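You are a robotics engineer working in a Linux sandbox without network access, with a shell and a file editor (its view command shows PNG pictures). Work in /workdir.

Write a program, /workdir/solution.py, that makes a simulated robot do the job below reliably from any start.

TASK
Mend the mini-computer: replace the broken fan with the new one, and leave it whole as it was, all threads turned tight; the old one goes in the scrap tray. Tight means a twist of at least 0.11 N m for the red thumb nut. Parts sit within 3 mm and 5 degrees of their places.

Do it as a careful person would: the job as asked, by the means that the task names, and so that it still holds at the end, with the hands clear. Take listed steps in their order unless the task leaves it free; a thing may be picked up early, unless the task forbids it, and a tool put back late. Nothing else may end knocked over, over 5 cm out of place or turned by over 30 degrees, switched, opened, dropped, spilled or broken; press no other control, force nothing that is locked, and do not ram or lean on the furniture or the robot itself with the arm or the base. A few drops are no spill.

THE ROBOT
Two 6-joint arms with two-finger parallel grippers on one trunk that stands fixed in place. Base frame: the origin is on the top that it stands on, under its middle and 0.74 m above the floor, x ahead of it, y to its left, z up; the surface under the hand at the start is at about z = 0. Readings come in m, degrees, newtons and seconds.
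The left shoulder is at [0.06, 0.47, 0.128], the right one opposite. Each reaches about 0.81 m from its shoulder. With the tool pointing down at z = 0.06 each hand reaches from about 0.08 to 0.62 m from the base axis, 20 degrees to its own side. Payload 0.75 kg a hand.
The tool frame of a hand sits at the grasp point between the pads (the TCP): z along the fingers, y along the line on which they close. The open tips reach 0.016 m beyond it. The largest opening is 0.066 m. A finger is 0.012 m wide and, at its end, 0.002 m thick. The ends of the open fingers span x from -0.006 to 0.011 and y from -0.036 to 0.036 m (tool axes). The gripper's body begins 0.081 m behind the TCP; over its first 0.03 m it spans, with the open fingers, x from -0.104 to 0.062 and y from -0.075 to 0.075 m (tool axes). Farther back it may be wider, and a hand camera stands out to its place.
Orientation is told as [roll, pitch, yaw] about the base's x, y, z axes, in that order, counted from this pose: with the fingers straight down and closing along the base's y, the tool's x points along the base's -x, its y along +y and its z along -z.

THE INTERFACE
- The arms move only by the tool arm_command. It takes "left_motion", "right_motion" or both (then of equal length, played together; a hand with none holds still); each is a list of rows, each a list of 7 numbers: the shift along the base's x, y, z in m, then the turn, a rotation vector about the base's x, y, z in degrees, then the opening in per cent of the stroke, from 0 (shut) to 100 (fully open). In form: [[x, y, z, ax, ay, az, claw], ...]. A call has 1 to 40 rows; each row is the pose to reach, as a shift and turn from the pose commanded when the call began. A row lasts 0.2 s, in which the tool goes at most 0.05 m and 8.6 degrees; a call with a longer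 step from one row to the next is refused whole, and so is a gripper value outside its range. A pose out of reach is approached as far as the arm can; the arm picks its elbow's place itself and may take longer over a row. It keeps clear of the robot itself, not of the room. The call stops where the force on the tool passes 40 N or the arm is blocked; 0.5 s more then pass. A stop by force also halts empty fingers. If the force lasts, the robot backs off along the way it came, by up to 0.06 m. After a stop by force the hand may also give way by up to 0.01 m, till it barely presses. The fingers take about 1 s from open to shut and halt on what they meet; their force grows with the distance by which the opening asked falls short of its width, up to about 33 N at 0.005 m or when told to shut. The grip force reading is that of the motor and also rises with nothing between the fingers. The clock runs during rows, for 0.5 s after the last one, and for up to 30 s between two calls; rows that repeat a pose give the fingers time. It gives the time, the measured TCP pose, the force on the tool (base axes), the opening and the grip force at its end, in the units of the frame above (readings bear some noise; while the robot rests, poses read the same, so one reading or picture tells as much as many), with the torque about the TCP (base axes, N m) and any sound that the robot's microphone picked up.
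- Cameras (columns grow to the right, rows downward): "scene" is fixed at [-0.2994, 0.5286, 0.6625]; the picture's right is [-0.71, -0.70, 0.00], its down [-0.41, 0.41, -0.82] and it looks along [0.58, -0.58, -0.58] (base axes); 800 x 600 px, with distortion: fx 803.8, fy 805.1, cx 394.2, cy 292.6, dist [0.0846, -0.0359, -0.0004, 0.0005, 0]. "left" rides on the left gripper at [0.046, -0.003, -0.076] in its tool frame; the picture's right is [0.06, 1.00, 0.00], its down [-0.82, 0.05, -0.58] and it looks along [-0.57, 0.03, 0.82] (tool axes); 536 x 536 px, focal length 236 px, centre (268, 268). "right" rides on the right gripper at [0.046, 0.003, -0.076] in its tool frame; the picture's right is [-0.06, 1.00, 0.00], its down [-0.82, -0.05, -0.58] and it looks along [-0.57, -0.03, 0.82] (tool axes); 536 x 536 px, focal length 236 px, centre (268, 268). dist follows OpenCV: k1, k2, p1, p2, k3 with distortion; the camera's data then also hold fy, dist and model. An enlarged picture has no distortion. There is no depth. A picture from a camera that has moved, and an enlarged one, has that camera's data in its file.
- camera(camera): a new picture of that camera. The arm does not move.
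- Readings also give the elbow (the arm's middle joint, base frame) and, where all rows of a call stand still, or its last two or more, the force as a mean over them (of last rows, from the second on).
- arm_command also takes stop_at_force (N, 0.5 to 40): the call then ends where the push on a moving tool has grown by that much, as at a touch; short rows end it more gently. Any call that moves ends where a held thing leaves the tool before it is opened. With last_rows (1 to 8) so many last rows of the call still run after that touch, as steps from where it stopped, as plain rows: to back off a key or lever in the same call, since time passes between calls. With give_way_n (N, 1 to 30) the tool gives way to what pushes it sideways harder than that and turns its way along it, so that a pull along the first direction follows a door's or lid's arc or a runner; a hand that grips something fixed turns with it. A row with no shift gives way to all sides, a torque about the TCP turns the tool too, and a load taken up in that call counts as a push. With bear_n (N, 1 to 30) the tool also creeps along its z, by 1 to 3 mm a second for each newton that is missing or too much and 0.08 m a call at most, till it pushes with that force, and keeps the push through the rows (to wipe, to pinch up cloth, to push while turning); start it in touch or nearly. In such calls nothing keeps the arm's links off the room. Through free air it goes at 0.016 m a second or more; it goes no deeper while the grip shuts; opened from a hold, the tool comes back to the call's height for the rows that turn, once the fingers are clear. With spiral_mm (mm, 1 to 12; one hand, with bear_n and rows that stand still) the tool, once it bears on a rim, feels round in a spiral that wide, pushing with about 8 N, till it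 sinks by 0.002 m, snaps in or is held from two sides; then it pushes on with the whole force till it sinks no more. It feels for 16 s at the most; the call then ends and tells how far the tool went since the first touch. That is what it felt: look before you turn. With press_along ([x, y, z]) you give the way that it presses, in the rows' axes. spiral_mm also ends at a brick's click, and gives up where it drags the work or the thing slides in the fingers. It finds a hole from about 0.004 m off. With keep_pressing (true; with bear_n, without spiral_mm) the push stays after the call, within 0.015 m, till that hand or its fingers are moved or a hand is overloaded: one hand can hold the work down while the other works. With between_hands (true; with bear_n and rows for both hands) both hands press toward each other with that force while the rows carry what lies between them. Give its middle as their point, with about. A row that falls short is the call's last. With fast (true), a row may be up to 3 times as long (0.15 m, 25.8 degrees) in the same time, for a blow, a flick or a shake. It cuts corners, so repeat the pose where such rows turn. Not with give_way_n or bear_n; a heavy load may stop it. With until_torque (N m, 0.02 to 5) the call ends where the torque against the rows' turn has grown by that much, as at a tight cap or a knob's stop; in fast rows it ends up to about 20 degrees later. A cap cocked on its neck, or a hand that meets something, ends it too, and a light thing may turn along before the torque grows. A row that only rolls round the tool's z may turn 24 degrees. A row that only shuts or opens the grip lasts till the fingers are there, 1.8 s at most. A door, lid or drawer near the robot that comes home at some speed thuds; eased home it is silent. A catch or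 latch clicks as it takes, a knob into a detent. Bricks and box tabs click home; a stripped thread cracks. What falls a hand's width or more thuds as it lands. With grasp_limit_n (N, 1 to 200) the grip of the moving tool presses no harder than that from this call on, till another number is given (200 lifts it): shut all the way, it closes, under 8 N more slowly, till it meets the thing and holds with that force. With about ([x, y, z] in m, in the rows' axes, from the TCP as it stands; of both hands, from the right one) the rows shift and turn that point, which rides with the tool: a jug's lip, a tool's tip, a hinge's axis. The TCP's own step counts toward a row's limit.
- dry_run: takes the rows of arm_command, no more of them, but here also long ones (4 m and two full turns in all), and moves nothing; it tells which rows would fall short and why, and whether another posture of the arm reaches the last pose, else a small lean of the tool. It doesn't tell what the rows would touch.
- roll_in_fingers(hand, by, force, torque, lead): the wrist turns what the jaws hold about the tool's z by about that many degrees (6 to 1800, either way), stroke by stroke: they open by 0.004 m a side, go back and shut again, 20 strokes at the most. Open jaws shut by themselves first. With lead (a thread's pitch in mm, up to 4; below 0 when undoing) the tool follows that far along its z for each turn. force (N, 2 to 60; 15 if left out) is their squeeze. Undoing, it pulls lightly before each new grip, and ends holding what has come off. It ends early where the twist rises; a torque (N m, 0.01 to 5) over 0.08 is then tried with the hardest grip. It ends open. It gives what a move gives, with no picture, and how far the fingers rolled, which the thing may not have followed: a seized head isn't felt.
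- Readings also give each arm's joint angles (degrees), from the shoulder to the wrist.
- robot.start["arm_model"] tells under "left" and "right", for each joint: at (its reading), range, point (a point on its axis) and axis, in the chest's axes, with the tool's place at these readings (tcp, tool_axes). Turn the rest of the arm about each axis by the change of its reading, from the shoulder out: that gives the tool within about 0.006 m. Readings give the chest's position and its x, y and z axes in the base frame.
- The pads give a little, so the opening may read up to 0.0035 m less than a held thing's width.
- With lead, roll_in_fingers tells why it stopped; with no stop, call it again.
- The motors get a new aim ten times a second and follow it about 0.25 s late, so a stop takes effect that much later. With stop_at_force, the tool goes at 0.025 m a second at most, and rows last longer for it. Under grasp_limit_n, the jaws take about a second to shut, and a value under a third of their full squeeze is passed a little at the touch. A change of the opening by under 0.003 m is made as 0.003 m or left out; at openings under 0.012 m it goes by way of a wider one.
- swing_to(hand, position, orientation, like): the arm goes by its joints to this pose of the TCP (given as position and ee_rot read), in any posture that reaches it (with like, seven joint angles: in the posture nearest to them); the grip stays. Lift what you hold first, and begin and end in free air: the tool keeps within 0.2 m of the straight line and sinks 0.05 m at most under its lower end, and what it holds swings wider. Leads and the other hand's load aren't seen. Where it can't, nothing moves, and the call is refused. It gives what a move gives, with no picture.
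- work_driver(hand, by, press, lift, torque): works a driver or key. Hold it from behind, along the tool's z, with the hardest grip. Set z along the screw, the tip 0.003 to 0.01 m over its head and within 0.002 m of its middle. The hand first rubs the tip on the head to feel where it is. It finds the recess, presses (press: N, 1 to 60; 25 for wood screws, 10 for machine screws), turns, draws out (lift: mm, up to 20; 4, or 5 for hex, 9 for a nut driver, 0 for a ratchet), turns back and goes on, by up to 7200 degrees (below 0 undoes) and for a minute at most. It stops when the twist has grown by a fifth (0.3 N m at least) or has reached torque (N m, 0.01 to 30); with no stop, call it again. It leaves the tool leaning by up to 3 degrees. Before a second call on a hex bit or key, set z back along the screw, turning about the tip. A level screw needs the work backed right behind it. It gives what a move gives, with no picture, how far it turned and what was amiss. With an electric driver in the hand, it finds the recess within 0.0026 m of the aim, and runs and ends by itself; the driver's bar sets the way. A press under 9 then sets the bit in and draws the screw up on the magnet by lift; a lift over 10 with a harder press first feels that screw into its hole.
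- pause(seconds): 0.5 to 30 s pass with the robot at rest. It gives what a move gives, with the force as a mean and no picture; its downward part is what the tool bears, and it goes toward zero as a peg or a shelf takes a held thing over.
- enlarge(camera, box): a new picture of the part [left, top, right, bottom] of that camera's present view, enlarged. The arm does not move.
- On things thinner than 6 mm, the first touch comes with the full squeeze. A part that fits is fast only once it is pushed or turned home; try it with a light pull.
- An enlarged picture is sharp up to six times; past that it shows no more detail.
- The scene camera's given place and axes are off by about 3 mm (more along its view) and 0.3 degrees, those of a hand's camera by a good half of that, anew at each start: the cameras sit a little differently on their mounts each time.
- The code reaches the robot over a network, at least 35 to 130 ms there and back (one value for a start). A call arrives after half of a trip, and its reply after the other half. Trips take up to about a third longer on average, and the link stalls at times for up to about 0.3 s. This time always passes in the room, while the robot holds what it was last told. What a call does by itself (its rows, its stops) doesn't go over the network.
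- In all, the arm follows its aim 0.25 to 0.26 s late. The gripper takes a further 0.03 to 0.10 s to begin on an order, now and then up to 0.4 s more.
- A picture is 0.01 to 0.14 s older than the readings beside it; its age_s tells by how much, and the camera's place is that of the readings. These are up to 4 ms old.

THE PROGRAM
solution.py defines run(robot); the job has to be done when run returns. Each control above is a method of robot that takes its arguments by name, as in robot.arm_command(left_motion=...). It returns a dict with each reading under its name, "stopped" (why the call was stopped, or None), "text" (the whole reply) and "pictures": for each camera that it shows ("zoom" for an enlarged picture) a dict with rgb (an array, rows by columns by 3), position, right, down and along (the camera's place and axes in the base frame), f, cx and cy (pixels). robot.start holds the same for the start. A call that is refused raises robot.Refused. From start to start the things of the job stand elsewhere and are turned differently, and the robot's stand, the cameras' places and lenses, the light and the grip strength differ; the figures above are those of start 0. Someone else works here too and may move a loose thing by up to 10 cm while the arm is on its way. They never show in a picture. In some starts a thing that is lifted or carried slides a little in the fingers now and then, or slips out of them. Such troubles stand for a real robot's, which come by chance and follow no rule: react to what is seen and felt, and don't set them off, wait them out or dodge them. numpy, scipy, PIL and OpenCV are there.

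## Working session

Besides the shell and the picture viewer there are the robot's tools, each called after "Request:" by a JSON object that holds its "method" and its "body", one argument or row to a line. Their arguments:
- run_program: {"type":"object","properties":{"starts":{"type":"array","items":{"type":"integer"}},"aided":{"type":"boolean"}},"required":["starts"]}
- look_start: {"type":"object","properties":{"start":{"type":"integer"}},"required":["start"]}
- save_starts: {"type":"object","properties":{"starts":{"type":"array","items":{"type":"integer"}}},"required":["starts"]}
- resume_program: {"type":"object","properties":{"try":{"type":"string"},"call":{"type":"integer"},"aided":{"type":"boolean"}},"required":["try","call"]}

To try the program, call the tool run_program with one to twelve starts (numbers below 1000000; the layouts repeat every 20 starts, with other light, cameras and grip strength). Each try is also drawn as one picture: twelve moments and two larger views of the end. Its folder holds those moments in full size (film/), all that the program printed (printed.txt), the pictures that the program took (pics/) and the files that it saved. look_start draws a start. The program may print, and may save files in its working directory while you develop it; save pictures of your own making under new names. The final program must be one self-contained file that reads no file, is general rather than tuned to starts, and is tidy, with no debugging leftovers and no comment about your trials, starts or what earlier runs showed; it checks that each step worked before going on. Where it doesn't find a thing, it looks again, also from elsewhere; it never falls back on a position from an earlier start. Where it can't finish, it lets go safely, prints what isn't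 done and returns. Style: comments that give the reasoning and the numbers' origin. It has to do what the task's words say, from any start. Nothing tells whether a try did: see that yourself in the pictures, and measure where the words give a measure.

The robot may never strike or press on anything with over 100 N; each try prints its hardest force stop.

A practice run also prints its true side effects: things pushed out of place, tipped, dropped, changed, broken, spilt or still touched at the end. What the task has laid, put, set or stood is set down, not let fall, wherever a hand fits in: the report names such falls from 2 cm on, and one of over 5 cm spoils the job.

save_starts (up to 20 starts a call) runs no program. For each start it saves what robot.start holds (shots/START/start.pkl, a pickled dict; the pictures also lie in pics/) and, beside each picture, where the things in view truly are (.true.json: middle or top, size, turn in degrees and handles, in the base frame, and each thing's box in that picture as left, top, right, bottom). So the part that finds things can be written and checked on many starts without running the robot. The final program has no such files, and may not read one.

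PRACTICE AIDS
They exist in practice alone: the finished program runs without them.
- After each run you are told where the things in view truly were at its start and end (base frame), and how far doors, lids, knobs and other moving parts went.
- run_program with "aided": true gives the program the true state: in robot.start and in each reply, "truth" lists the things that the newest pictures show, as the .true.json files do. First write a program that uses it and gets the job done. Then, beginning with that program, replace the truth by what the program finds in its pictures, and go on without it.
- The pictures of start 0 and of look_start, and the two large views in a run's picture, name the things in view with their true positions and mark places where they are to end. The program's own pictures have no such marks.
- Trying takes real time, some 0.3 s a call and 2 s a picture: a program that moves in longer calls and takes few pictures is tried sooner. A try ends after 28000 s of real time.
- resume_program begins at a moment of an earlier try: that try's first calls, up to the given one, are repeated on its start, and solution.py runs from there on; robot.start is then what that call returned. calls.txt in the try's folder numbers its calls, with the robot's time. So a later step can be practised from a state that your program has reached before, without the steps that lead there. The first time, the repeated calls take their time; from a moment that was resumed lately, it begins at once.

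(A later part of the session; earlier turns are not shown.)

```bash
cd /workdir && cat src/45_eye* src/50_bench*
```

```text
# The part of a hand camera's picture that holds the finger tips and what lies between them.
CLOSE_UP = [118, 30, 418, 330]
# With the fingers straight down an arm reaches 0.575 m from its shoulder, at 0.12 m height.
REACH = 0.562
# The roll joint ends at 175 degrees.
ROLL = 165


class ArmError:
    """What was measured at one place: the tool's true height and tilt (about and across the arm's
    line) less the read ones, with the doubt in both."""

    def __init__(self, place, value, height_doubt, tilt_doubt):
        self.place, self.value = place, value
        self.height_doubt, self.tilt_doubt = height_doubt, tilt_doubt

    def way_to(self, T):
        return np.hypot(apart(self.place, T), 0.5 * (self.place[2, 3] - T[2, 3]))


class Arm(Mover):
    """An arm that corrects its read pose by what its own camera sees.

    The tool truly lies some millimetres and degrees from where it is read, by an error that
    changes little within one work place. Its sideways part cancels, because each thing is seen by
    the hand that takes it. Its height and tilt are measured on things that rest level."""

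    def __init__(self, link, side):
        super().__init__(link, side)
        self.shoulder = pose(self.chain.point[0] * [1, 1, 0])
        self.home = flat(0.30, 0.9 * self.shoulder[1, 3], 0.25, 0) @ FINGERS_DOWN
        self.load, self.grip = None, np.eye(4)
        self.error = ArmError(self.read, np.zeros(3), 4 * MM, 2.5)
        self.errors = [self.error]
        # The camera sits a little differently on its mount each time; the fingers show how.
        picture = link.reading["pictures"][side]
        self.told_mount = inv(self.read) @ View.told_pose(picture)
        fingers = refine(View(picture, self.told_mount), finger_edges(self.value("grip_width")),
                         np.eye(4), 6 * MM, [2 * MM] * 3 + [0.2] * 3)
        self.mount = inv(fingers.pose) @ self.told_mount

    def error_axes(self, T):
        """Turns an error's value into a step for moved."""
        out = (T[:3, 3] - self.shoulder[:3, 3]) * [1, 1, 0] / apart(T, self.shoulder)
        return np.array([[*UP, 0, 0, 0], [0, 0, 0, *out], [0, 0, 0, *np.cross(UP, out)]]).T

    def corrected(self, T, sign=1):
        return moved(T, sign * self.error_axes(T) @ self.error.value)

    @property
    def tool(self):
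        return self.corrected(self.read)

    def recall_error(self, T):
        self.error = min(self.errors, key=lambda error: error.way_to(T))

    def reaches(self, T, margin=0.0):
        return 0.2 < apart(T, self.shoulder) < REACH - margin

    def within(self, T, reach):
        """T, drawn in toward the shoulder if it lies beyond this reach."""
        inward = (self.shoulder - T)[:3, 3] * [1, 1, 0] * max(1 - reach / apart(T, self.shoulder), 0)
        return pose(inward) @ T

    def solve(self, T):
        """The joint angles for tool pose T, or None."""
        q = self.chain.inverse(self.corrected(T, -1), self.joints)
        return q if q is not None and abs(q[5]) < ROLL + 8 else None

    def go(self, T, **options):
        q = self.solve(T)
        if q is None:
            raise Mishap(f"a pose is out of the {self.side} arm's reach")
        return self.drive(q, **options)

    def send(self, poses, **options):
        reply = super().send(poses, **options)
        if self.load and self.value("grip_width") < self.load.width - 6 * MM:
            part, self.load = self.load, None
            part.lay(levelled(self.tool @ self.grip, 0))
            raise Missing(part, "slipped out of the fingers")
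        if reply["stopped"] and "until_torque" not in options:
            raise Mishap(f"the {self.side} arm was stopped ({reply['stopped']})")
        return reply

    def settle(self, T, tolerance, lever=0.03, height=MM):
        """Go to T, anew till nothing within lever of the TCP is off sideways by over tolerance.
        Each try comes from above, so that the joints' friction acts the same way each time."""
        for _ in range(6):
            miss = gap(self.tool, T)
            sideways = np.hypot(norm(miss[:2]), np.radians(miss[5]) * lever)
            if sideways < tolerance and abs(miss[2]) < height and norm(miss[3:]) < 1.2:
                break
            if miss[2] > -4 * MM:
                self.go(raised(T, 6 * MM), step=0.01)
            self.go(T, step=0.01)

    def view(self, close=False):
        """A picture from where the hand is, with the fingers marked as hiding the room."""
        reply = (self.link.call("enlarge", camera=self.side, box=CLOSE_UP) if close
                 else self.link.call("camera", camera=self.side))
        picture, = reply["pictures"].values()
        tool = self.corrected(View.told_pose(picture) @ inv(self.told_mount))
        view = View(picture, tool @ self.mount)
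        for body in finger_bodies(self.value("grip_width")):
            view.hide(apply(tool, body))
        return view

    def doubt(self, T, shift, turn):
        """The doubt in a thing at T as this hand sees it. The error changes by about 1 mm and
        0.3 degrees for each 50 mm that the hand has gone since it was measured."""
        way = self.error.way_to(self.read)
        tilt = np.hypot(self.error.tilt_doubt, 6 * way)
        height = norm([self.error.height_doubt, 0.02 * way, np.radians(tilt) * apart(T, self.read)])
        return np.array([shift, shift, height, tilt, tilt, turn])

    def level_by(self, view, fit, height, tilt=True):
        """Correct the arm's error and the view so that the fitted thing lies at its height and,
        with tilt, level. Gives the thing's pose."""
        tool, spread = view.pose @ inv(self.mount), np.sqrt(np.diag(fit.spread))
        step = np.r_[0, 0, 0, np.degrees(np.cross(fit.pose[:3, 2], UP)) * tilt]
        step[2] = height - (moved(tool, step) @ inv(tool) @ fit.pose)[2, 3]
        view.pose = moved(tool, step) @ self.mount
        tilt_doubt = max(*spread[3:5], 0.3) if tilt else self.doubt(tool, 0, 0)[3]
        height_doubt = max(spread[2], 0.5 * MM, np.radians(tilt_doubt) * apart(tool, fit.pose))
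        self.error = ArmError(tool, self.error.value + step @ self.error_axes(tool), height_doubt, tilt_doubt)
        self.errors = [e for e in self.errors if e.way_to(tool) > 0.04] + [self.error]
        return levelled(moved(tool, step) @ inv(tool) @ fit.pose, height)

    def inspect_load(self, view, shape, local):
        """Measure how the held thing sits in the fingers by a shape at local in its frame, and
        mark it as hiding the room."""
        tool = view.pose @ inv(self.mount)
        for slack in (1, 4):
            fit = locate(view, shape, tool @ self.grip @ local, slack * np.array([MM, MM, MM, 0.7, 0.7, 0.7]))
            if fit.match > shape.sure:
                break
        if fit.match < 0.9 * shape.sure:
            raise Mishap(f"the {self.load.name} sits badly in the fingers")
        self.grip = inv(tool) @ fit.pose @ inv(local)
        view.hide(apply(fit.pose, shape.body))

    def lower(self, T, above, below):
        """Lower the tool in steps from above over T until it touches something, to below under T
        at the most. Gives how far over T it stands.

        The arm gives 1 mm for 2 to 4 N, so a touch shows as a growing force or as a shortfall."""
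        idle = None
        for height in np.arange(above, -below - 3 * MM, -3 * MM):
            self.go(raised(T, height), free=False)
            over, push = self.tool[2, 3] - T[2, 3], self.value("ft_force")[2]
            idle = push if idle is None else idle
            if over - height > 3.5 * MM or (over - height > 1.5 * MM and push - idle > 4):
                break
        return over


# ---------------------------------------------------------------- the bench and what lies on it

class Missing(Mishap):
    """A thing isn't where it was thought to be."""

    def __init__(self, thing, what="isn't where it was"):
        super().__init__(f"the {thing.name} {what}")
        thing.lost = True


class Thing:
    """A thing that lies on the bench, or on another thing with which it then moves."""

    def __init__(self, name, shape):
        self.name, self.shape = name, shape
        self.on, self.local, self.lost, self.was_seen = None, flat(0.3, 0, 0, 0), True, False

    @property
    def pose(self):
        return self.on.pose @ self.local if self.on else self.local

    def lay(self, local, on=None):
        self.local, self.on, self.lost = local, on, False

    def seen_at(self, T):
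        if self.on:
            self.on.seen_at(T @ inv(self.local))
        else:
            self.lay(T)


class Part(Thing):
    """A thing that is taken: its width between the pads, the TCP's height over its underside,
    its seat in the case and how far over that it first meets the case (all in mm)."""

    def __init__(self, name, shape, width, hold, seat, entry):
        super().__init__(name, shape)
        self.width, self.hold, self.entry = width * MM, hold * MM, entry * MM
        self.seat = pose(np.array(seat) * MM)

    def grasp(self, yaw):
        """The tool's pose in the part's frame. The pads' middle is 2.5 mm from the TCP, but a nut
        has to sit on the roll axis."""
        ahead = 2.5 * MM if self.shape.period else 0.3 * MM
        return flat(0, 0, self.hold, yaw) @ FINGERS_DOWN @ pose((-ahead, 0, 0))


# The bench top in front of the robot, as a grid of cells.
CELL = 5 * MM
CELLS = np.mgrid[-20:125, -125:126, 0:1][..., 0].transpose(1, 2, 0) * CELL
# Points in the tool frame under the gripper's body, which stands out 0.104 m to one side,
# and under the open fingers, which spread as they rise.
BODY = np.array([[x, y, 0] for x in (-120, -100, -80) for y in (-50, -25, 0, 25, 50)]) * MM
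FINGERS = np.array([[x, y, 0] for x in (-12, 0, 15) for y in (-60, -50, -40, 40, 50, 60)]) * MM


def at_cells(grid, points):
    i = np.round((points[..., :2] - CELLS[0, 0, :2]) / CELL).astype(int)
    return grid[np.clip(i[..., 0], 0, grid.shape[0] - 1), np.clip(i[..., 1], 0, grid.shape[1] - 1)]


def bare_cells(view):
    """The cells that show as bare bench: the largest patch of the picture without any edge."""
    light = np.log(cv2.GaussianBlur(view.smooth, (0, 0), 1.2)).mean(-1)
    steep = np.hypot(*(cv2.Sobel(light, -1, *d) / 8 for d in ((1, 0), (0, 1))))
    even = cv2.erode(((steep < 0.016) & (view.hidden == 0)).astype(np.uint8), np.ones((3, 3)))
    k, seen = view.index(view.project(CELLS))
    patch = cv2.connectedComponents(even, connectivity=4)[1].ravel()[k] * seen
    return patch == 1 + np.bincount(patch.ravel(), minlength=2)[1:].argmax()


class Bench:
    """Where the things are, and where there is room."""

    def __init__(self, robot):
        self.link = Link(robot)
        self.arms = [Arm(self.link, side) for side in ("left", "right")]
        self.tray = Thing("scrap tray", TRAY_SHAPE)
        # While it is shut, the case is taken by the boss on its lid.
        self.case = Part("case", CASE_SHAPE, 56, 64.5, (0, 0, 0), 0)
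        self.lid = Part("lid", LID_SHAPE, 56, 22.5, (0, 0, 42), 11)
        self.duct = Part("air duct", DUCT_SHAPE, 47.4, 24, (0, 0, 32), 4)
        self.old_fan = Part("broken fan", OLD_FAN_SHAPE, 50, 23, (0, 0, 24), 3.5)
        self.new_fan = Part("new fan", NEW_FAN_SHAPE, 50, 23, (0, 0, 24), 3.5)
        # A nut's seat is where it rests loose on its thread's start.
        self.nuts = [Part("thumb nut", NUT_SHAPE, 17.5, 18.5, (*stud, 50), 3) for stud in STUDS]
        for part in (self.lid, self.duct, self.old_fan):
            part.lay(part.seat, self.case)
        for nut in self.nuts:
            nut.lay(raised(nut.seat, -THREAD), self.case)
        self.things = [self.case, self.tray, self.lid, self.duct, self.old_fan, self.new_fan, *self.nuts]
        self.bare = np.zeros(CELLS.shape[:2], bool)

    def landmark(self, thing):
        """The thing whose fit tells best where this one is."""
        if self.case in (thing, thing.on):
            return self.lid if self.lid.on else self.case
        return thing

    def footprints(self, margin, but=()):
        """The cells that the known things cover."""
        covered = np.zeros_like(self.bare)
        for thing in self.things:
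            if not (thing.on or thing in but or any(arm.load is thing for arm in self.arms)):
                local = abs(apply(inv(thing.pose), CELLS))[..., :2]
                covered |= (local < abs(thing.shape.body[:, :2]).max(0) + margin).all(-1)
        return covered

    def scene(self):
        return View(self.link.call("camera", camera="scene")["pictures"]["scene"])

    def survey(self):
        """With both hands out of the way, map the bare bench and find what is lost."""
        for arm in self.arms:
            self.go_home(arm)
        views = [self.scene()] + [arm.view() for arm in self.arms]
        bare = np.any([bare_cells(view) for view in views], axis=0).astype(np.uint8)
        self.bare = cv2.morphologyEx(bare, cv2.MORPH_CLOSE, np.ones((3, 3))) > 0
        for thing in self.things:
            if thing.lost:
                self.find(thing, views[0])

    def find(self, thing, scene):
        """Search the whole work area in the scene picture, then from each hand at several places."""
        mark = self.landmark(thing)
        shape = {self.new_fan: FAR_NEW_FAN_SHAPE, self.old_fan: FAR_OLD_FAN_SHAPE}.get(mark, mark.shape)
        if mark is self.lid and all(nut.on for nut in self.nuts):
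            shape = SHUT_SHAPE
        middle = flat(0.28, 0.06, mark.pose[2, 3], yaw_of(mark.pose))
        # Once the case is known, its two diagonals mustn't be mixed up.
        turn = 12 if self.case in (mark, mark.on) and self.case.was_seen else 90
        fit = locate(scene, shape, middle, [0.12, 0.12, 3 * MM, 0.4, 0.4, turn])
        for x, y in ((0.25, 0.2), (0.38, 0.25), (0.2, 0.05), (0.2, -0.1), (0.36, -0.16)):
            if fit.match > 0.9 * shape.sure and fit.shown > 0.6:
                break
            above = flat(x, y, 0.18, 0) @ FINGERS_DOWN
            arm = min(self.arms, key=lambda arm: apart(arm.shoulder, above))
            self.travel(arm, above)
            under = levelled(above, middle[2, 3])
            fit = locate(arm.view(), shape, under, arm.doubt(under, 0.07, turn))
            self.go_home(arm)
        if fit.match < 0.9 * shape.sure or fit.shown < 0.6:
            raise Missing(thing, "is nowhere to be seen")
        mark.seen_at(levelled(fit.pose, middle[2, 3]))
        thing.lost, thing.was_seen = False, True

    def picture(self, arm, close=False):
        """A view from a hand, after measuring how its load sits in the fingers."""
        view = arm.view(close)
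        if arm.load is self.case:
            arm.inspect_load(view, LID_SHAPE, self.lid.seat)
        elif arm.load:
            arm.inspect_load(view, arm.load.shape, np.eye(4))
        return view

    def look(self, arm, thing, shift=2 * MM, mark=None):
        """Correct a thing's pose, and the arm's error, by a picture from where the hand is."""
        mark = mark or self.landmark(thing)
        view = self.picture(arm, close=mark in self.nuts)
        # A small thing's own fit is too poor in tilt, so a large one nearby has to give it.
        small = mark.shape.radius < 0.05
        if small and mark not in self.nuts and arm.doubt(mark.pose, 0, 0)[3] > 1:
            for large in (self.landmark(self.case), self.tray):
                fit = locate(view, large.shape, large.pose, arm.doubt(large.pose, 8 * MM, 3))
                if fit.match > large.shape.sure and fit.shown > 0.6:
                    arm.level_by(view, fit, large.pose[2, 3])
                    break
        steady = np.where(small, [1, 1, 1, 0.1, 0.1, 1], 1)
        fit = locate(view, mark.shape, mark.pose, arm.doubt(mark.pose, shift, 2 + 300 * shift) * steady)
        if fit.match < mark.shape.sure:
            # Someone may have moved it by up to 0.1 m.
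            far = locate(view, mark.shape, mark.pose, [0.04, 0.04, 4 * MM, 2.5, 2.5, 12] * steady)
            if far.match > mark.shape.sure and far.shown > 0.55:
                fit = far
        if fit.match < 0.75 * mark.shape.sure or fit.shown < 0.1:
            raise Missing(mark.on or mark)
        mark.seen_at(arm.level_by(view, fit, mark.pose[2, 3], tilt=not small))
        return view

    def overlook(self, arm, T):
        """Take a hand, turned as in T, to where its camera sees the whole case, and look."""
        T = pose(self.case.pose[:3, 3] + 0.15 * UP - T[:3, 3]) @ T @ pose((-0.01, 0, 0))
        self.travel(arm, arm.within(T, REACH - 0.02))
        self.look(arm, self.case, 8 * MM)

    def awkwardness(self, arm, T):
        """How much a tool pose crowds the things round it and the end of the roll joint."""
        q = arm.solve(T)
        if q is None or abs(q[5]) > ROLL - 5:
            return np.inf
        taken = ~self.bare | self.footprints(0)
        strange = ~self.bare & ~self.footprints(0.03)
        by_trunk = np.clip(0.07 - norm(apply(T, BODY)[:, :2], axis=1).min(), 0, None) / 0.01
        return (0.3 * (q[5] / ROLL) ** 2 + at_cells(strange, apply(T, BODY)).mean() + by_trunk
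                + 3 * at_cells(taken, apply(T, FINGERS)).mean() * (T[2, 3] < 0.035))

    def room(self, but=()):
        """Each cell's distance from the nearest one that isn't free."""
        free = (self.bare | self.footprints(0.025) & ~self.footprints(0.025, but)) & ~self.footprints(0, but)
        return cv2.distanceTransform(np.pad(free, 1).astype(np.uint8), cv2.DIST_L2, 5)[1:-1, 1:-1] * CELL

    def spot(self, part, arms, near, turns=(0,), work=()):
        """A free place for a part close to the pose near, within reach of all these arms, and
        with each of the work points (in the part's frame) within reach of one or the other."""
        room, small = self.room([part]), part.shape.radius < 0.05
        half = abs(part.shape.body).max(0)
        under = np.mgrid[-1:1.1:0.5, -1:1.1:0.5, 0:1].reshape(3, -1).T * half

        def reach(arm, point=0):
            return norm(CELLS + point - arm.shoulder[:3, 3], axis=-1)

        best = (np.inf, None)
        for turn in turns:
            yaw = yaw_of(near) + turn
            # The fingers stand out beyond a small part, by up to 28 mm.
            spare = at_cells(room, CELLS[:, :, None] + apply(spun(yaw), under)).min(-1) - 0.012
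            cost = (norm(CELLS - near[:3, 3] * [1, 1, 0], axis=-1) + 0.0005 * abs(turn)
                    - (part is not self.case) * 3 * np.minimum(spare, 0.025 + 0.016 * small)
                    - small * 20 * np.minimum(spare, 0.016))
            good = (spare > 0) & (norm(CELLS, axis=-1) > 0.09 + part.shape.radius)
            for arm in arms:
                cost += 2 * np.maximum(reach(arm) - 0.48, 0) * (part is not self.case)
                cost += 20 * np.maximum(reach(arm) - REACH + 0.02, 0)
                good &= (reach(arm) > 0.24) & (reach(arm) < REACH - 0.008)
            if arms == self.arms[:1] and part is not self.case:
                # What both arms reach stays free for handing things over.
                cost += 2 * np.maximum(REACH + part.shape.radius + 0.04 - reach(self.arms[1]), 0)
            for point in work:
                good &= np.any([reach(arm, apply(spun(yaw), point)) < REACH - 0.025 for arm in self.arms], 0)
            cost[~good] = np.inf
            if cost.min() < best[0]:
                best = cost.min(), flat(*CELLS.reshape(-1, 3)[cost.argmin()], yaw)
        if best[1] is None:
            raise Mishap(f"there is no room for the {part.name}")
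        return best[1]

    def travel(self, arm, T):
        """Take the tool to T over the things on the way, but no higher than they call for."""
        here, under = arm.tool, arm.load.hold if arm.load else 0.016
        way, top = T[:2, 3] - here[:2, 3], 0.0
        for thing in self.things:
            offset = thing.pose[:2, 3] - here[:2, 3]
            nearest = np.clip(offset @ way / max(way @ way, 1e-9), 0, 1) * way
            beside = 0.04 + (arm.load.shape.radius if arm.load else 0.04)
            if not (arm.load and arm.load in (thing, thing.on)) and norm(offset - nearest) < thing.shape.radius + beside:
                top = max(top, thing.pose[2, 3] + thing.shape.top)
        low = top + 0.014 + under
        if norm(way) > 0.015 or norm(gap(here, T)[3:]) > 10:
            if here[2, 3] < low:
                arm.go(raised(here, low - here[2, 3]))
            arm.get_in_step()
            if max(here[2, 3], T[2, 3]) > 0.2:
                # The way from and to home leads over tall things that aren't part of the job.
                end = arm.within(here if T[2, 3] > 0.2 else T, 0.48)
                arm.go(raised(end, 0.19 - end[2, 3]))
            arm.recall_error(T)
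            if T[2, 3] < low:
                arm.go(raised(T, low - T[2, 3]))
        arm.go(T)

    def go_home(self, arm):
        if norm(gap(arm.tool, arm.home)[:3]) > 0.03:
            self.travel(arm, arm.home)
```

```bash
cd /workdir && cat src/60_handling* src/70_job* dev/hook.py dev/log.py
```

```text
# ---------------------------------------------------------------- taking and placing parts

FULL_GRIP = 200


class Handling(Bench):
    """Takes parts and sets them down. Only one arm works at a time; the other waits at home."""

    def arm_for(self, *places):
        """The first arm that reaches all these places, or None."""
        for margin in (0.02, 0):
            for arm in self.arms:
                if all(arm.reaches(T, margin) for T in places):
                    return arm
        return None

    def clear_for(self, arm):
        for other in self.arms:
            if other is not arm:
                self.go_home(other)

    def best_grasp(self, arm, part, goals):
        """The least awkward grasp, both where the part is and at the best of the goals."""
        # With its corner toward the hand camera, the lid leaves two sides of the case in view.
        yaws = np.arange(0, 360, 90 if part.shape.period else 30) + 45 * (part in (self.lid, self.case))

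        def cost(grasp):
            # A round part can be turned any way at its goal.
            return (self.awkwardness(arm, part.pose @ grasp) + (
                min(self.awkwardness(arm, goal @ grasp) for goal in goals) if part.shape.period else 0))

        return min(map(part.grasp, yaws), key=cost)

    def approach(self, arm, part, grasp_for):
        """Bring the open fingers over a part till it is seen where it was expected."""
        self.clear_for(arm)
        arm.set_fingers(part.width + 18 * MM)
        for _ in range(4):
            expected, grasp = part.pose, grasp_for()
            if self.case in (part, part.on):
                self.overlook(arm, expected @ grasp)
            else:
                self.travel(arm, raised(expected @ grasp, 0.05))
                self.look(arm, part, 8 * MM)
            if apart(expected, part.pose) < 0.025 and abs(wrap(yaw_of(inv(expected) @ part.pose))) < 12:
                expected = part.pose
                self.travel(arm, raised(expected @ grasp, 0.02))
                self.look(arm, part, 4 * MM, part if part in self.nuts else None)
                if apart(expected, part.pose) < 0.012:
                    return grasp
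            if not arm.reaches(part.pose):
                break
        raise Mishap(f"the {part.name} keeps out of the {arm.side} hand's way")

    def shut_on(self, arm, part, force=FULL_GRIP):
        """The pads give, so the opening reads up to 3.5 mm less than the part's width."""
        width = arm.set_fingers(0, grasp_limit_n=force)
        if not -4.5 * MM < width - part.width < 2.5 * MM:
            arm.set_fingers(part.width + 18 * MM)
            raise Mishap(f"the fingers didn't shut on the {part.name}")

    def lift(self, arm, part):
        """Lift a gripped part off, and make sure that the case stays behind."""
        arm.load, arm.grip = part, inv(arm.tool) @ part.pose
        arm.grip[1, 3] = 0
        start, was_on = arm.tool, part.on
        part.lay(part.pose)
        arm.go(raised(start, 0.008), step=3 * MM, free=False)
        arm.go(raised(start, 0.02), step=0.01)
        view = self.picture(arm)
        if was_on and part is not self.lid:
            mark = self.landmark(self.case)
            fit = locate(view, mark.shape, raised(mark.pose, 4 * MM), [3 * MM, 3 * MM, 5 * MM, 3, 3, 3])
            if fit.pose[2, 3] - mark.pose[2, 3] > 5 * MM and fit.match > mark.shape.sure:
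                arm.go(start, step=3 * MM, free=False)
                part.lay(part.seat, self.case)
                self.let_go(arm)
                raise Mishap(f"the {part.name} didn't come off")

    def take(self, arm, part, goals):
        grasp = self.approach(arm, part, lambda: self.best_grasp(arm, part, goals))
        arm.settle(raised(part.pose @ grasp, 0.014), 2 * MM, height=3 * MM)
        arm.settle(part.pose @ grasp, 2 * MM)
        arm.relax()
        self.shut_on(arm, part)
        self.lift(arm, part)

    def let_go(self, arm):
        """Ease the push, open the fingers and draw them up clear of the part."""
        width, arm.load = arm.load.width, None
        arm.relax()
        arm.set_fingers(width + 14 * MM)
        arm.go(raised(arm.tool, 0.03), step=0.01)

    def easiest(self, arm, goals):
        return min(goals, key=lambda goal: self.awkwardness(arm, goal @ inv(arm.grip)))

    def set_down(self, arm, goal):
        """Set the load down on the level ground at goal, and let go."""
        part = arm.load
        self.travel(arm, raised(goal, 0.02) @ inv(arm.grip))
        self.picture(arm)
        T = goal @ inv(arm.grip)
        doubt = min(3 * arm.doubt(T, 0, 0)[2], 9 * MM)
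        arm.go(raised(T, doubt + 4 * MM), step=0.01)
        over = arm.lower(T, doubt + MM, doubt + 6 * MM)
        if over > doubt + 2 * MM:
            arm.go(raised(T, 0.03))
            raise Mishap(f"something lies where the {part.name} was to go")
        part.lay(levelled(arm.tool @ arm.grip, goal[2, 3]))
        self.let_go(arm)
        self.look(arm, part)

    def turned(self, part, T):
        """The poses in which a part may lie at T. The lid and the duct keep the way they face."""
        step = 360 if part in (self.lid, self.duct, self.case) else part.shape.period or 30
        return [T @ spun(yaw) for yaw in np.arange(0, 360, step)]

    def find_room(self, part, arms):
        self.survey()
        return self.spot(part, arms, part.pose)

    def put_aside(self, part):
        arm = self.arm_for(part.pose)
        if not arm:
            raise Mishap(f"the {part.name} is out of reach")
        goals = self.turned(part, self.find_room(part, [arm]))
        self.take(arm, part, goals)
        self.set_down(arm, self.easiest(arm, goals))

    def fetch(self, part, goal):
        """Get a part into a hand that reaches the goal, by way of the other hand if need be."""
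        if not self.arm_for(part.pose, goal):
            arm = self.arm_for(part.pose)
            if not arm or not self.arm_for(goal):
                raise Mishap(f"the {part.name} or its place is out of reach")
            goals = self.turned(part, self.find_room(part, self.arms))
            self.take(arm, part, goals)
            self.set_down(arm, self.easiest(arm, goals))
        arm = self.arm_for(part.pose, goal)
        if not arm:
            raise Mishap(f"the {part.name} was handed over out of reach")
        self.take(arm, part, self.turned(part, goal))
        return arm

    def shift_case(self, by):
        self.case.local = pose(by * [1, 1, 0]) @ self.case.local

    def aim(self, arm, tool_at):
        """Measure where the load's seat is from close by. tool_at gives the tool's pose that puts
        the load some height over the seat."""
        part = arm.load
        if part is self.lid:
            # The lid hides the case. It is looked past from two places to one side, and what the
            # distance does to the result is reckoned back to no distance.
            seen = []
            for aside in (0.05, 0.025):
                self.travel(arm, tool_at(part.entry + 4 * MM) @ pose((-aside, 0, 0)))
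                self.look(arm, self.case, aside / 10 - MM * (aside < 0.05))
                seen.append(self.case.pose[:3, 3])
            self.shift_case(seen[1] - seen[0])
        elif part in self.nuts:
            # The lid has play on the studs, so the stud itself is sought, just above the held nut.
            self.look(arm, self.case, 4 * MM)
            arm.settle(tool_at(0.026), 2 * MM, height=2 * MM)
            stud = raised(self.case.pose @ part.seat, -THREAD)
            fit = locate(self.picture(arm, close=True), STUD_SHAPE, stud, [MM, MM, 0.1 * MM, 0.1, 0.1, 0.1])
            if fit.match > STUD_SHAPE.sure and fit.shown > 0.5:
                self.shift_case(fit.pose[:3, 3] - stud[:3, 3])
        else:
            arm.settle(tool_at(part.entry + 6 * MM), 2 * MM, height=2 * MM)
            self.look(arm, self.case)

    def height_over_seat(self, arm):
        """How far the load is over its seat, by a picture that shows both."""
        if arm.load is not self.lid:
            self.look(arm, self.case)
        return (inv(self.case.pose @ arm.load.seat) @ arm.tool @ arm.grip)[2, 3]

    def enter(self, arm):
        """Lower the load into its seat in the case. Gives the tool's pose with the load seated."""
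        part = arm.load
        goals = self.turned(part, self.case.pose @ part.seat)
        if part in self.nuts:
            # Only the grille tells the height at a corner of the lid, so the camera has to be on that side.
            goals = [goal for goal in goals if (arm.grip @ inv(goal) @ self.case.pose)[0, 3] > 0.05]
        seat = inv(self.case.pose) @ self.easiest(arm, goals)

        def tool_at(height):
            return raised(self.case.pose @ seat, height) @ inv(arm.grip)

        if part is not self.lid:
            self.overlook(arm, tool_at(0))
            self.travel(arm, tool_at(0.026))
        for _ in range(5):
            self.aim(arm, tool_at)
            arm.go(tool_at(part.entry + 8 * MM), step=0.01)
            arm.settle(tool_at(part.entry + 2 * MM), 0.6 * MM, part.shape.radius, 1.5 * MM)
            arm.lower(tool_at(0), part.entry - MM, 5 * MM)
            if self.height_over_seat(arm) < 0.6 * part.entry:
                return tool_at(0)
            arm.go(raised(arm.tool, 6 * MM), step=3 * MM, free=False)
        raise Mishap(f"the {part.name} doesn't go into its place")

    def misfit(self, arm, part, view):
        """How far a part lies from its seat, as a shift and turn."""
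        seat = self.case.pose @ part.seat
        fit = locate(view, part.shape, seat, [2 * MM, 2 * MM, 2 * MM, 2, 2, 3])
        if fit.match < 0.75 * part.shape.sure:
            return np.full(6, np.inf)
        return gap(seat, fit.pose)


# ---------------------------------------------------------------- the job

# One stroke of the wrist on a nut, in degrees.
STROKE_TURN = 160
# The task asks for 0.11 N m; the roll joint's friction makes the reading unsure by 0.05 N m.
TIGHT = 0.17


class Repair(Handling):
    def __init__(self, robot):
        super().__init__(robot)
        self.case_was_at = None

    def look_around(self):
        self.survey()
        # The arm with more bare bench round it takes the case apart, as it has room for the parts.
        self.arms.sort(key=lambda arm: -self.bare[norm(CELLS - arm.shoulder[:3, 3], axis=-1) < 0.5].sum())

    def move_case(self, arm, goal):
        self.take(arm, self.case, [goal])
        self.set_down(arm, goal)

    def bring_case_within_reach(self):
        """Move the shut case, if the arms can't work on it where it stands."""
        if self.arms[0].reaches(self.case.pose, 0.01) and all(
                any(arm.reaches(nut.pose, 0.012) for arm in self.arms) for nut in self.nuts):
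            return
        arm = self.arm_for(self.case.pose)
        if not arm:
            raise Mishap("the case is out of reach")
        if self.case_was_at is None:
            self.case_was_at = self.case.pose
        self.survey()
        self.move_case(arm, self.spot(self.case, [arm, self.arms[0]], self.case.pose,
                                      range(-75, 76, 15), [nut.seat[:3, 3] for nut in self.nuts]))

    def put_case_back(self):
        if self.case_was_at is not None:
            self.move_case(self.arm_for(self.case.pose, self.case_was_at), self.case_was_at)

    def over_nut(self, nut, yaw):
        return pose(nut.pose[:3, 3]) @ nut.grasp(yaw)

    def stroke_yaw(self, arm, nut):
        """The tool's yaw in the middle of the least awkward stroke."""
        def cost(yaw):
            q = arm.solve(self.over_nut(nut, yaw))
            if q is None or abs(q[5]) > ROLL - 10 - STROKE_TURN / 2:
                return np.inf
            return sum(self.awkwardness(arm, self.over_nut(nut, yaw + STROKE_TURN * share))
                       for share in (-0.5, -0.25, 0, 0.25, 0.5))

        return min(range(0, 360, 20), key=cost)

    def centre_on(self, arm, nut, yaw):
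        """Put the roll axis on the nut's, or each stroke would drag the light case about.
        Gives the nut's height over the lid as seen."""
        fit = locate(arm.view(close=True), NUT_SHAPE, nut.pose, [2 * MM, 2 * MM, 2 * MM, 0.1, 0.1, 0.1])
        if fit.match < NUT_SHAPE.sure:
            raise Missing(self.case)
        self.shift_case(fit.pose[:3, 3] - nut.pose[:3, 3])
        arm.settle(self.over_nut(nut, yaw), 1.2 * MM, 0, 1.8 * MM)
        return fit.pose[2, 3] - nut.seat[2, 3] + THREAD

    def turn_nut(self, arm, nut, angle, force, **options):
        """Grip a nut and turn it. Gives how far the hand turned, and whether it was stopped."""
        self.shut_on(arm, nut, force)
        before = arm.joints[5]
        reply = arm.roll(angle, **options)
        turned = np.sign(angle) * abs(arm.joints[5] - before)
        top = nut.seat[2, 3]
        nut.local = levelled(nut.seat, np.clip(nut.local[2, 3] + PITCH * turned / 360, top - THREAD, top))
        return turned, bool(reply["stopped"])

    def turn_back(self, arm, nut, turned):
        arm.set_fingers(nut.width + 12 * MM)
        arm.roll(-turned)

    def come_over_nut(self, nut, side):
        """Bring a hand over a nut on its stud, at one end of its stroke."""
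        arm = self.arm_for(nut.pose)
        if not arm:
            raise Mishap("a nut is out of reach")
        yaw = self.stroke_yaw(arm, nut) + side * STROKE_TURN / 2
        self.approach(arm, nut, lambda: inv(nut.pose) @ self.over_nut(nut, yaw))
        arm.settle(raised(self.over_nut(nut, yaw), 0.014), 2 * MM, height=3 * MM)
        arm.go(self.over_nut(nut, yaw), step=0.01)
        return arm, yaw

    def unscrew(self, nut):
        if not nut.on:
            return
        arm = self.arm_for(nut.pose)
        if not arm:
            raise Mishap("a nut is out of reach")
        goals = self.turned(nut, self.find_room(nut, [arm]))
        arm, yaw = self.come_over_nut(nut, -1)
        # Once the nut is at the top of its thread, half a turn more makes sure that it is off.
        spare = 0
        for _ in range(30):
            height = self.centre_on(arm, nut, yaw)
            at_top = nut.local[2, 3] > nut.seat[2, 3] - 1e-6
            if at_top and height < THREAD - 1.5 * MM:
                nut.local = raised(nut.seat, height - THREAD)
            spare = spare + 1 if at_top else 0
            turned, _ = self.turn_nut(arm, nut, STROKE_TURN, FULL_GRIP)
            if spare and height > THREAD - 1.5 * MM:
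                self.lift(arm, nut)
                self.set_down(arm, self.easiest(arm, goals))
                return
            self.turn_back(arm, nut, STROKE_TURN)
        raise Mishap("a nut doesn't come off")

    def scrap_old_fan(self):
        fan = self.old_fan
        arm = self.fetch(fan, raised(self.tray.pose, 4 * MM))
        goal = self.easiest(arm, self.turned(fan, raised(self.tray.pose, 4 * MM)))
        self.travel(arm, raised(goal, 0.05) @ inv(arm.grip))
        self.look(arm, self.tray, 8 * MM)
        self.set_down(arm, self.easiest(arm, self.turned(fan, raised(self.tray.pose, 4 * MM))))
        fan.lay(inv(self.tray.pose) @ fan.pose, self.tray)

    def fit(self, part):
        """Put a part in its place in the case, and see that it lies there."""
        arm = self.fetch(part, self.case.pose @ part.seat)
        self.link.heard = ""
        T = self.enter(arm)
        if part is self.new_fan:
            for depth in range(6, 31, 3):
                if "snap" in self.link.heard or arm.value("ft_force")[2] > 30:
                    break
                arm.go(raised(T, -depth * MM), free=False)
        part.lay(part.seat, self.case)
        self.let_go(arm)
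        view = arm.view() if part is self.lid else self.look(arm, self.case)
        print(part.name, self.misfit(arm, part, view) * [1e3, 1e3, 1e3, 1, 1, 1])

    def screw_on(self, nut):
        if not nut.on:
            arm = self.fetch(nut, self.case.pose @ nut.seat)
            self.enter(arm)
            nut.lay(nut.seat, self.case)
            self.let_go(arm)
        arm, yaw = self.come_over_nut(nut, 1)
        for _ in range(30):
            height = self.centre_on(arm, nut, yaw)
            turned, stopped = self.turn_nut(arm, nut, -STROKE_TURN, 15, until_torque=TIGHT)
            print("down", round(height * 1e3, 1), round(turned), stopped, arm.value("torque"))
            if stopped:
                arm.set_fingers(nut.width + 12 * MM)
                arm.go(raised(arm.tool, 0.03))
                return
            self.turn_back(arm, nut, -STROKE_TURN)
        raise Mishap("a nut doesn't get tight")

    def recover(self):
        """Get both hands empty and clear, and find what was lost."""
        for arm in self.arms:
            if arm.load:
                self.set_down(arm, self.easiest(arm, self.turned(
                    arm.load, self.spot(arm.load, [arm], arm.tool @ arm.grip))))
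            elif arm.opening == 0:
                arm.set_fingers(arm.value("grip_width") + 14 * MM)
        self.survey()

    def steps(self):
        first, second = self.nuts
        return [("finding the parts", self.look_around),
                ("bringing the case within reach", self.bring_case_within_reach),
                ("undoing the first nut", lambda: self.unscrew(first)),
                ("undoing the second nut", lambda: self.unscrew(second)),
                ("taking off the lid", lambda: self.put_aside(self.lid)),
                ("taking out the air duct", lambda: self.put_aside(self.duct)),
                ("scrapping the broken fan", self.scrap_old_fan),
                ("pressing in the new fan", lambda: self.fit(self.new_fan)),
                ("putting back the air duct", lambda: self.fit(self.duct)),
                ("putting on the lid", lambda: self.fit(self.lid)),
                ("screwing on the first nut", lambda: self.screw_on(first)),
                ("screwing on the second nut", lambda: self.screw_on(second)),
                ("putting the case back", self.put_case_back)]


def run(robot):
    repair = Repair(robot)
    steps, failures = repair.steps(), 0
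    while steps and failures < 2:
        try:
            if failures:
                repair.recover()
            steps[0][1]()
            steps, failures = steps[1:], 0
        except (Mishap, robot.Refused) as mishap:
            print(f"While {steps[0][0]}: {mishap}.")
            failures += 1
    for arm in repair.arms:
        repair.go_home(arm)
    print("Not done: " + ", ".join(name for name, _ in steps) + "." if steps else "The fan is replaced.")
# ---- development hook (not part of the program)
import pickle,time,sys,traceback
np.set_printoptions(precision=2,suppress=True,linewidth=200)
LOG=[];_call=Link.call;_locate=locate;_run=run;_T0=time.time();_state=dict(n=0)
def _where():
    f=sys._getframe(2);n=[]
    while f and f.f_code.co_name!='run':
        if f.f_code.co_name not in('<lambda>','send','drive','go','call','<listcomp>','_w'): n.append(f.f_code.co_name)
        f=f.f_back
    return '/'.join(n[::-1])
def _c(self,control,**k):
    _state['link']=self;_state['n']+=1
    try: r=_call(self,control,**k)
    except Exception as e:
        LOG.append(dict(kind='refused',control=control,args=k,where=_where(),why=str(e)));raise
    e=dict(kind='call',n=_state['n'],control=control,args=k,where=_where(),real=time.time()-_T0,r={a:b for a,b in r.items() if a not in('pictures','text','truth')},truth=r.get('truth'),
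        text=[l for l in r.get('text','').split('\n') if not l.startswith(('left','right','chest','time','truth'))])
    if 'job' in _state: e['arms']={a.side:dict(command=a.command.copy(),lag=a.lag.copy(),error=a.error.value.copy(),grip=a.grip.copy(),load=a.load and a.load.name) for a in _state['job'].arms}
    for p in r.get('pictures',{}).values():
        p['id']=len(LOG);e['pic']={a:b for a,b in p.items() if a!='rgb'}
    LOG.append(e);return r
Link.call=_c
def locate(view,shape,guess,doubt):
    t=time.time();f=_locate(view,shape,guess,doubt)
    LOG.append(dict(kind='fit',where=_where(),pic=view.data.get('id'),cam=view.pose.copy(),hidden=cv2.imencode('.png',view.hidden)[1],shape=[k for k,v in globals().items() if v is shape][0],guess=guess.copy(),doubt=np.array(doubt),pose=f.pose.copy(),match=f.match,shown=f.shown,spread=f.spread,t=time.time()-t))
    return f
_drive=Mover.drive
def _w(self,q,*a,**k):
    q0,lag=self.joints,self.lag.copy();r=_drive(self,q,*a,**k)
    LOG.append(dict(kind='drive',side=self.side,where=_where(),q0=q0,q=q,q1=self.joints,lag=lag,T0=self.chain.forward(q0),T=self.chain.forward(q),T1=self.read,free=k.get('free',True)));return r
Mover.drive=_w
_init=Repair.__init__
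def _i(self,robot): _init(self,robot);_state['job']=self;LOG.append(dict(kind='init',mount={a.side:a.mount for a in self.arms},told={a.side:a.told_mount for a in self.arms},start={k:v for k,v in robot.start.items() if k!='pictures'}))
Repair.__init__=_i
_mi=Mishap.__init__
def _m(self,*a): _mi(self,*a);LOG.append(dict(kind='mishap',why=str(a),where=_where()))
Mishap.__init__=_m
_sv=Bench.survey
def _s(self): _sv(self);LOG.append(dict(kind='map',bare=np.packbits(self.bare),poses={t.name+str(i):t.pose.copy() for i,t in enumerate(self.things)}))
Bench.survey=_s
def run(robot):
    try: _run(robot)
    finally:
        pickle.dump(LOG,open('log.pkl','wb'));print('real %.0f s, fits %.0f s'%(time.time()-_T0,sum(e['t'] for e in LOG if e['kind']=='fit')))
"""log.py run [from [to]] [-v]: prints a run's log"""
import sys;sys.path.insert(0,'/workdir/dev')
from util import *
load_src(globals(),'25');G=globals()
def load(run): return pickle.load(open(glob.glob(f'/workdir/runs/{run}*/log.pkl')[0],'rb'))
def short(w): return '/'.join(w.split('/')[-4:])
def P(T): return '(%.1f %.1f %.1f y%.1f t%.1f)'%(*(T[:3,3]*1e3),yaw_of(T),min(tilt_of(T),180-tilt_of(T)))
if __name__=='__main__':
    a=[x for x in sys.argv[1:] if x[0]!='-'];L=load(a[0]);lo=int(a[1]) if len(a)>1 else 0;hi=int(a[2]) if len(a)>2 else 10**6;n=0;last=None
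    brief='-b' in sys.argv;fits='-f' in sys.argv
    for i,e in enumerate(L):
        if e['kind']=='call': n=e['n']
        if not lo<=n<=hi: continue
        if e['kind']=='call':
            top=e['where'].split('/')[0];r=e['r']
            if brief or fits:
                w='/'.join(e['where'].split('/')[:2])
                if brief and w!=last and not w.startswith(('unscrew/turn','unscrew/centre','screw_on/turn','screw_on/centre')): print(n,'t%.0f'%r.get('time_s',0),w)
                last=w
                if r.get('stopped') and 'until_torque' not in e['args']: print(n,'STOP',r['stopped'])
                continue
            if e['control'] in('camera','enlarge'): continue
            h=e['args'].get('hand') or ('left' if 'left_motion' in e['args'] else 'right');T=readpose(G,r,h);rows=e['args'].get(h+'_motion')
            print(n,'t%.0f'%r['time_s'],short(e['where'])[-34:],h[0],len(rows) if rows else e['control'],P(T@FINGERS_DOWN),'F',np.round(r[h+'_ft_force']).astype(int).tolist(),'Tz %.2f'%r[h+'_torque'][2],'w%.1f'%(r[h+'_grip_width']*1e3),r['stopped'] or '',r.get('heard') or '',e['text'] if '-v' in sys.argv else '')
        elif e['kind']=='fit' and not brief:
            d=gap(e['guess'],e['pose']);print('  ',n,'fit#%d'%i,short(e['where'])[-26:],e['shape'][:-6],P(e['pose']),'d',np.round(d*[1e3,1e3,1e3,1,1,1],1).tolist(),'m%.2f s%.2f'%(e['match'],e['shown']))
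        elif e['kind'] in('mishap','refused'): print('  ',n,e['kind'].upper(),e['where'],e['why'][:200])
```

```bash
cd /workdir && ls runs/020_start0 && cat runs/020_start0/printed.txt | tail -20 && python3 dev/log.py 020_start0 -b | tail -60
```

```text
calls.txt
film
film.png
log.pkl
pics
printed.txt
solution.py
While taking off the lid: the lid slipped out of the fingers.
While taking off the lid: the lid is nowhere to be seen.
Not done: taking off the lid, taking out the air duct, scrapping the broken fan, pressing in the new fan, putting back the air duct, putting on the lid, screwing on the first nut, screwing on the second nut, putting the case back.
real 596 s, fits 82 s
1 t1 look_around/_s
10 t0 unscrew/find_room
13 t31 unscrew/come_over_nut
136 t182 unscrew/lift
139 t184 unscrew/set_down
153 t198 unscrew/find_room
159 t206 unscrew/come_over_nut
280 t353 unscrew/lift
283 t356 unscrew/set_down
297 t370 put_aside/find_room
303 t377 put_aside/take
316 t391 put_aside/set_down
317 STOP stopped in row 5 (left hand): the held thing left the tool; the commanded pose is now the measured one
   317 MISHAP put_aside/set_down/travel/__init__ ('the lid slipped out of the fingers',)
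318 t394 recover/set_fingers
319 t395 recover/_s
   349 MISHAP recover/_s/survey/find/__init__ ('the lid is nowhere to be seen',)
```

```bash
cd /workdir && python3 dev/log.py 020_start0 300 325 -v | cut -c1-420; python3 dev/log.py 020_start5 296 335 | cut -c1-200
```

```text
303 t377 ut_aside/take/approach/set_fingers l 1 (297.4 424.8 251.9 y-0.1 t0.3) F [5, 0, 2] Tz 0.01 w65.7   []
304 t380 take/approach/overlook/travel l 14 (181.6 56.8 184.9 y-107.8 t1.0) F [-2, 6, -2] Tz 0.00 w65.7   []
305 t381 take/approach/overlook/travel l 2 (182.0 60.4 148.8 y-107.8 t0.3) F [2, -8, 1] Tz 0.01 w65.7   []
   306 fit#478 ake/approach/overlook/look LID (185.0 71.5 41.9 y-63.0 t0.1) d [1.3, 2.8, -0.1, -0.0, -0.0, -0.3] m1.00 s0.91
307 t383 put_aside/take/approach/travel l 3 (183.8 70.0 86.4 y-108.0 t0.3) F [0, -1, 2] Tz 0.02 w65.7   []
   308 fit#482 t_aside/take/approach/look LID (184.5 71.4 41.9 y-63.0 t0.1) d [-0.5, -0.2, -0.1, 0.1, 0.1, 0.0] m0.99 s0.77
309 t384 put_aside/take/settle l 1 (184.0 69.4 78.4 y-108.2 t0.3) F [0, 0, 2] Tz 0.01 w65.7   []
310 t385 put_aside/take/settle l 2 (183.7 68.4 64.3 y-108.2 t0.4) F [0, 0, 2] Tz -0.01 w65.7   []
311 t386 put_aside/take/relax l 1 (183.6 68.4 64.2 y-108.2 t0.4) F [0, 2, -1] Tz 0.02 w65.7   []
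312 t388 put_aside/take/shut_on/set_fingers l 1 (183.7 68.4 64.2 y-108.2 t0.4) F [-1, 1, 0] Tz -0.01 w53.5   []
313 t389 put_aside/take/lift l 3 (183.6 68.5 68.2 y-108.1 t0.1) F [0, 0, -5] Tz -0.02 w53.5   []
314 t390 put_aside/take/lift l 2 (183.3 69.9 79.3 y-108.2 t0.2) F [0, -1, -5] Tz 0.01 w53.5   []
   315 fit#495 /lift/picture/inspect_load LID (183.3 73.0 57.0 y-63.0 t0.7) d [0.2, 0.5, -0.5, -0.0, -0.0, -0.1] m0.98 s0.68
316 t391 put_aside/set_down/travel l 1 (183.1 70.2 87.9 y-108.1 t0.2) F [1, -1, -6] Tz -0.01 w53.5   []
317 t393 put_aside/set_down/travel l 7 (272.6 182.4 95.8 y-107.8 t0.8) F [0, 1, -1] Tz 0.02 w0.0 stopped in row 5 (left hand): the held thing left the tool; the commanded pose is now the measured one  ['stopped in row 5 (left hand): the held thing left the tool; the commanded pose is now the measured one']
   317 MISHAP put_aside/set_down/travel/__init__ ('the lid slipped out of the fingers',)
318 t394 recover/set_fingers l 1 (272.8 182.5 95.9 y-107.7 t0.9) F [0, 2, -1] Tz 0.02 w13.9   []
319 t395 survey/go_home/travel/get_in_step l swing_to (272.8 183.1 95.9 y-107.5 t0.8) F [2, -2, -2] Tz 0.02 w13.9   []
320 t396 _s/survey/go_home/travel l 4 (271.6 184.2 195.4 y-107.6 t1.3) F [2, -1, -3] Tz -0.02 w13.9   []
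321 t401 _s/survey/go_home/travel l 20 (299.3 421.2 251.9 y-0.2 t0.4) F [4, -1, 1] Tz 0.00 w13.9   []
   324 fit#509 recover/_s/survey/find LID (263.4 87.0 -1.7 y-61.6 t0.4) d [-16.6, 27.0, -1.7, -0.2, 0.3, 1.1] m0.40 s1.00
325 t414 _s/survey/find/travel l 8 (250.4 198.8 184.3 y-0.2 t0.5) F [-2, 3, -2] Tz 0.03 w13.9   []
296 t332 unscrew/turn_nut/roll l 7 (302.9 119.3 69.0 y39.4 t2.4) F [0, -1, 3] Tz -0.04 w16.0   
297 t333 unscrew/turn_back/set_fingers l 1 (302.6 119.5 68.2 y39.9 t2.5) F [0, 0, 2] Tz -0.01 w29.9   
298 t335 unscrew/turn_back/roll l 7 (303.2 119.9 67.2 y-119.8 t2.6) F [1, -2, 3] Tz -0.01 w29.9   
   299 fit#477 unscrew/centre_on NUT (305.2 121.5 49.0 y93.0 t0.0) d [-0.2, -0.3, -0.6, -0.0, 0.0, 0.0] m0.80 s1.00
300 t336 unscrew/centre_on/settle l 1 (306.2 121.3 76.3 y-120.0 t2.5) F [0, 0, -3] Tz 0.00 w29.9   
301 t337 unscrew/centre_on/settle l 1 (305.7 121.6 70.0 y-119.8 t2.5) F [1, -1, 2] Tz -0.02 w29.9   
302 t338 screw/turn_nut/shut_on/set_fingers l 1 (305.4 122.4 67.7 y-119.8 t2.7) F [-1, 2, 1] Tz 0.02 w16.0   
303 t340 unscrew/turn_nut/roll l 7 (302.2 119.8 67.8 y39.3 t2.6) F [-1, 1, 2] Tz -0.05 w16.0   
304 t341 unscrew/turn_back/set_fingers l 1 (302.2 119.8 67.6 y39.7 t2.6) F [0, 1, 1] Tz 0.01 w28.9   
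305 t343 unscrew/turn_back/roll l 7 (301.8 119.9 67.3 y-120.1 t2.6) F [1, 0, 1] Tz -0.01 w28.9   
   306 fit#487 unscrew/centre_on NUT (305.1 122.1 49.4 y93.0 t0.0) d [-0.1, 0.6, -0.6, -0.0, 0.0, 0.0] m0.79 s1.00
307 t344 unscrew/centre_on/settle l 1 (302.6 120.8 77.8 y-120.1 t2.5) F [0, 0, -4] Tz 0.01 w28.9   
308 t345 unscrew/centre_on/settle l 1 (303.9 120.4 69.6 y-119.8 t2.7) F [-1, 0, 2] Tz -0.01 w28.9   
309 t346 unscrew/centre_on/settle l 1 (305.3 122.2 75.6 y-119.8 t2.6) F [0, 0, -3] Tz 0.04 w28.9   
310 t346 unscrew/centre_on/settle l 1 (303.3 121.9 69.2 y-120.1 t2.4) F [0, -1, 2] Tz 0.00 w28.9   
311 t347 unscrew/centre_on/settle l 1 (303.0 120.9 77.6 y-120.1 t2.6) F [1, -1, -2] Tz 0.02 w28.9   
312 t348 unscrew/centre_on/settle l 1 (302.8 122.7 69.5 y-120.0 t2.5) F [0, -1, 2] Tz 0.01 w28.9   
313 t349 unscrew/centre_on/settle l 1 (305.5 123.1 75.7 y-119.9 t2.6) F [1, 0, -4] Tz 0.03 w28.9   
314 t350 unscrew/centre_on/settle l 1 (305.7 122.6 69.7 y-119.8 t2.5) F [1, 0, 3] Tz 0.00 w28.9   
315 t351 screw/turn_nut/shut_on/set_fingers l 1 (305.1 123.0 68.4 y-119.9 t2.6) F [2, -1, 5] Tz 0.02 w16.3   
316 t352 unscrew/turn_nut/roll l 7 (301.9 119.3 68.6 y39.3 t2.7) F [0, 0, 1] Tz -0.01 w16.3   
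317 t354 unscrew/turn_back/set_fingers l 1 (302.2 119.7 68.4 y39.7 t2.6) F [0, 0, 1] Tz 0.01 w29.2   
318 t355 unscrew/turn_back/roll l 7 (302.3 120.8 65.7 y-120.1 t2.7) F [-1, 0, 1] Tz -0.01 w29.2   
   319 fit#509 unscrew/centre_on NUT (305.2 121.9 49.4 y93.0 t0.0) d [0.1, -0.1, -0.6, -0.0, -0.0, -0.0] m0.76 s1.00
320 t357 unscrew/centre_on/settle l 2 (305.7 120.5 75.6 y-119.9 t2.6) F [1, -1, -3] Tz 0.01 w29.2   
321 t358 unscrew/centre_on/settle l 1 (305.4 121.6 70.2 y-119.9 t2.4) F [1, -1, 2] Tz 0.03 w29.2   
322 t358 screw/turn_nut/shut_on/set_fingers l 1 (305.2 121.8 69.3 y-119.9 t2.4) F [1, 0, 5] Tz 0.00 w16.0   
323 t360 unscrew/turn_nut/roll l 7 (302.7 119.9 69.4 y39.2 t2.6) F [0, -1, 6] Tz -0.02 w16.0   
324 t362 unscrew/lift l 3 (303.0 119.2 77.4 y39.4 t2.5) F [1, -1, -4] Tz 0.04 w16.0   
325 t363 unscrew/lift l 2 (302.6 119.3 89.3 y39.3 t2.5) F [0, 0, -4] Tz 0.01 w16.0   
   326 fit#521 /lift/picture/inspect_load NUT (303.8 120.3 68.6 y93.1 t0.8) d [-1.4, -1.4, -1.1, -0.4, 0.5, -0.0] m0.80 s0.70
   326 fit#522 unscrew/lift LID (242.2 175.7 40.0 y93.4 t0.5) d [-2.1, -1.1, -6.0, 0.3, 0.3, 0.3] m1.00 s0.37
327 t364 unscrew/set_down/travel l 1 (302.7 119.6 93.6 y39.3 t2.5) F [0, 0, -3] Tz 0.01 w16.0   
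328 t369 unscrew/set_down/travel l 24 (351.7 123.8 92.0 y-120.0 t3.0) F [-3, 4, 0] Tz -0.03 w16.0   
329 t372 unscrew/set_down/travel l 12 (377.2 129.3 91.7 y160.3 t3.4) F [-4, 5, 0] Tz 0.00 w16.0   
330 t373 unscrew/set_down/travel l 2 (377.4 129.7 40.3 y159.9 t2.8) F [1, 0, 2] Tz 0.01 w16.0   
   331 fit#531 _down/picture/inspect_load NUT (377.0 130.3 19.4 y-146.3 t0.5) d [-0.0, 0.0, -0.0, 0.0, -0.0, 0.0] m0.77 s0.70
332 t375 unscrew/set_down l 2 (377.0 128.6 30.6 y159.8 t2.8) F [1, 0, 2] Tz 0.01 w16.0   
333 t375 unscrew/set_down/lower l 1 (376.5 128.9 27.1 y159.9 t3.0) F [1, 0, 2] Tz -0.05 w16.0   
334 t376 unscrew/set_down/lower l 1 (376.2 129.2 25.6 y159.9 t3.0) F [1, -1, 2] Tz 0.03 w16.0   
335 t377 unscrew/set_down/lower l 1 (376.2 129.3 22.4 y160.0 t3.0) F [1, -1, 2] Tz 0.02 w16.0   
```

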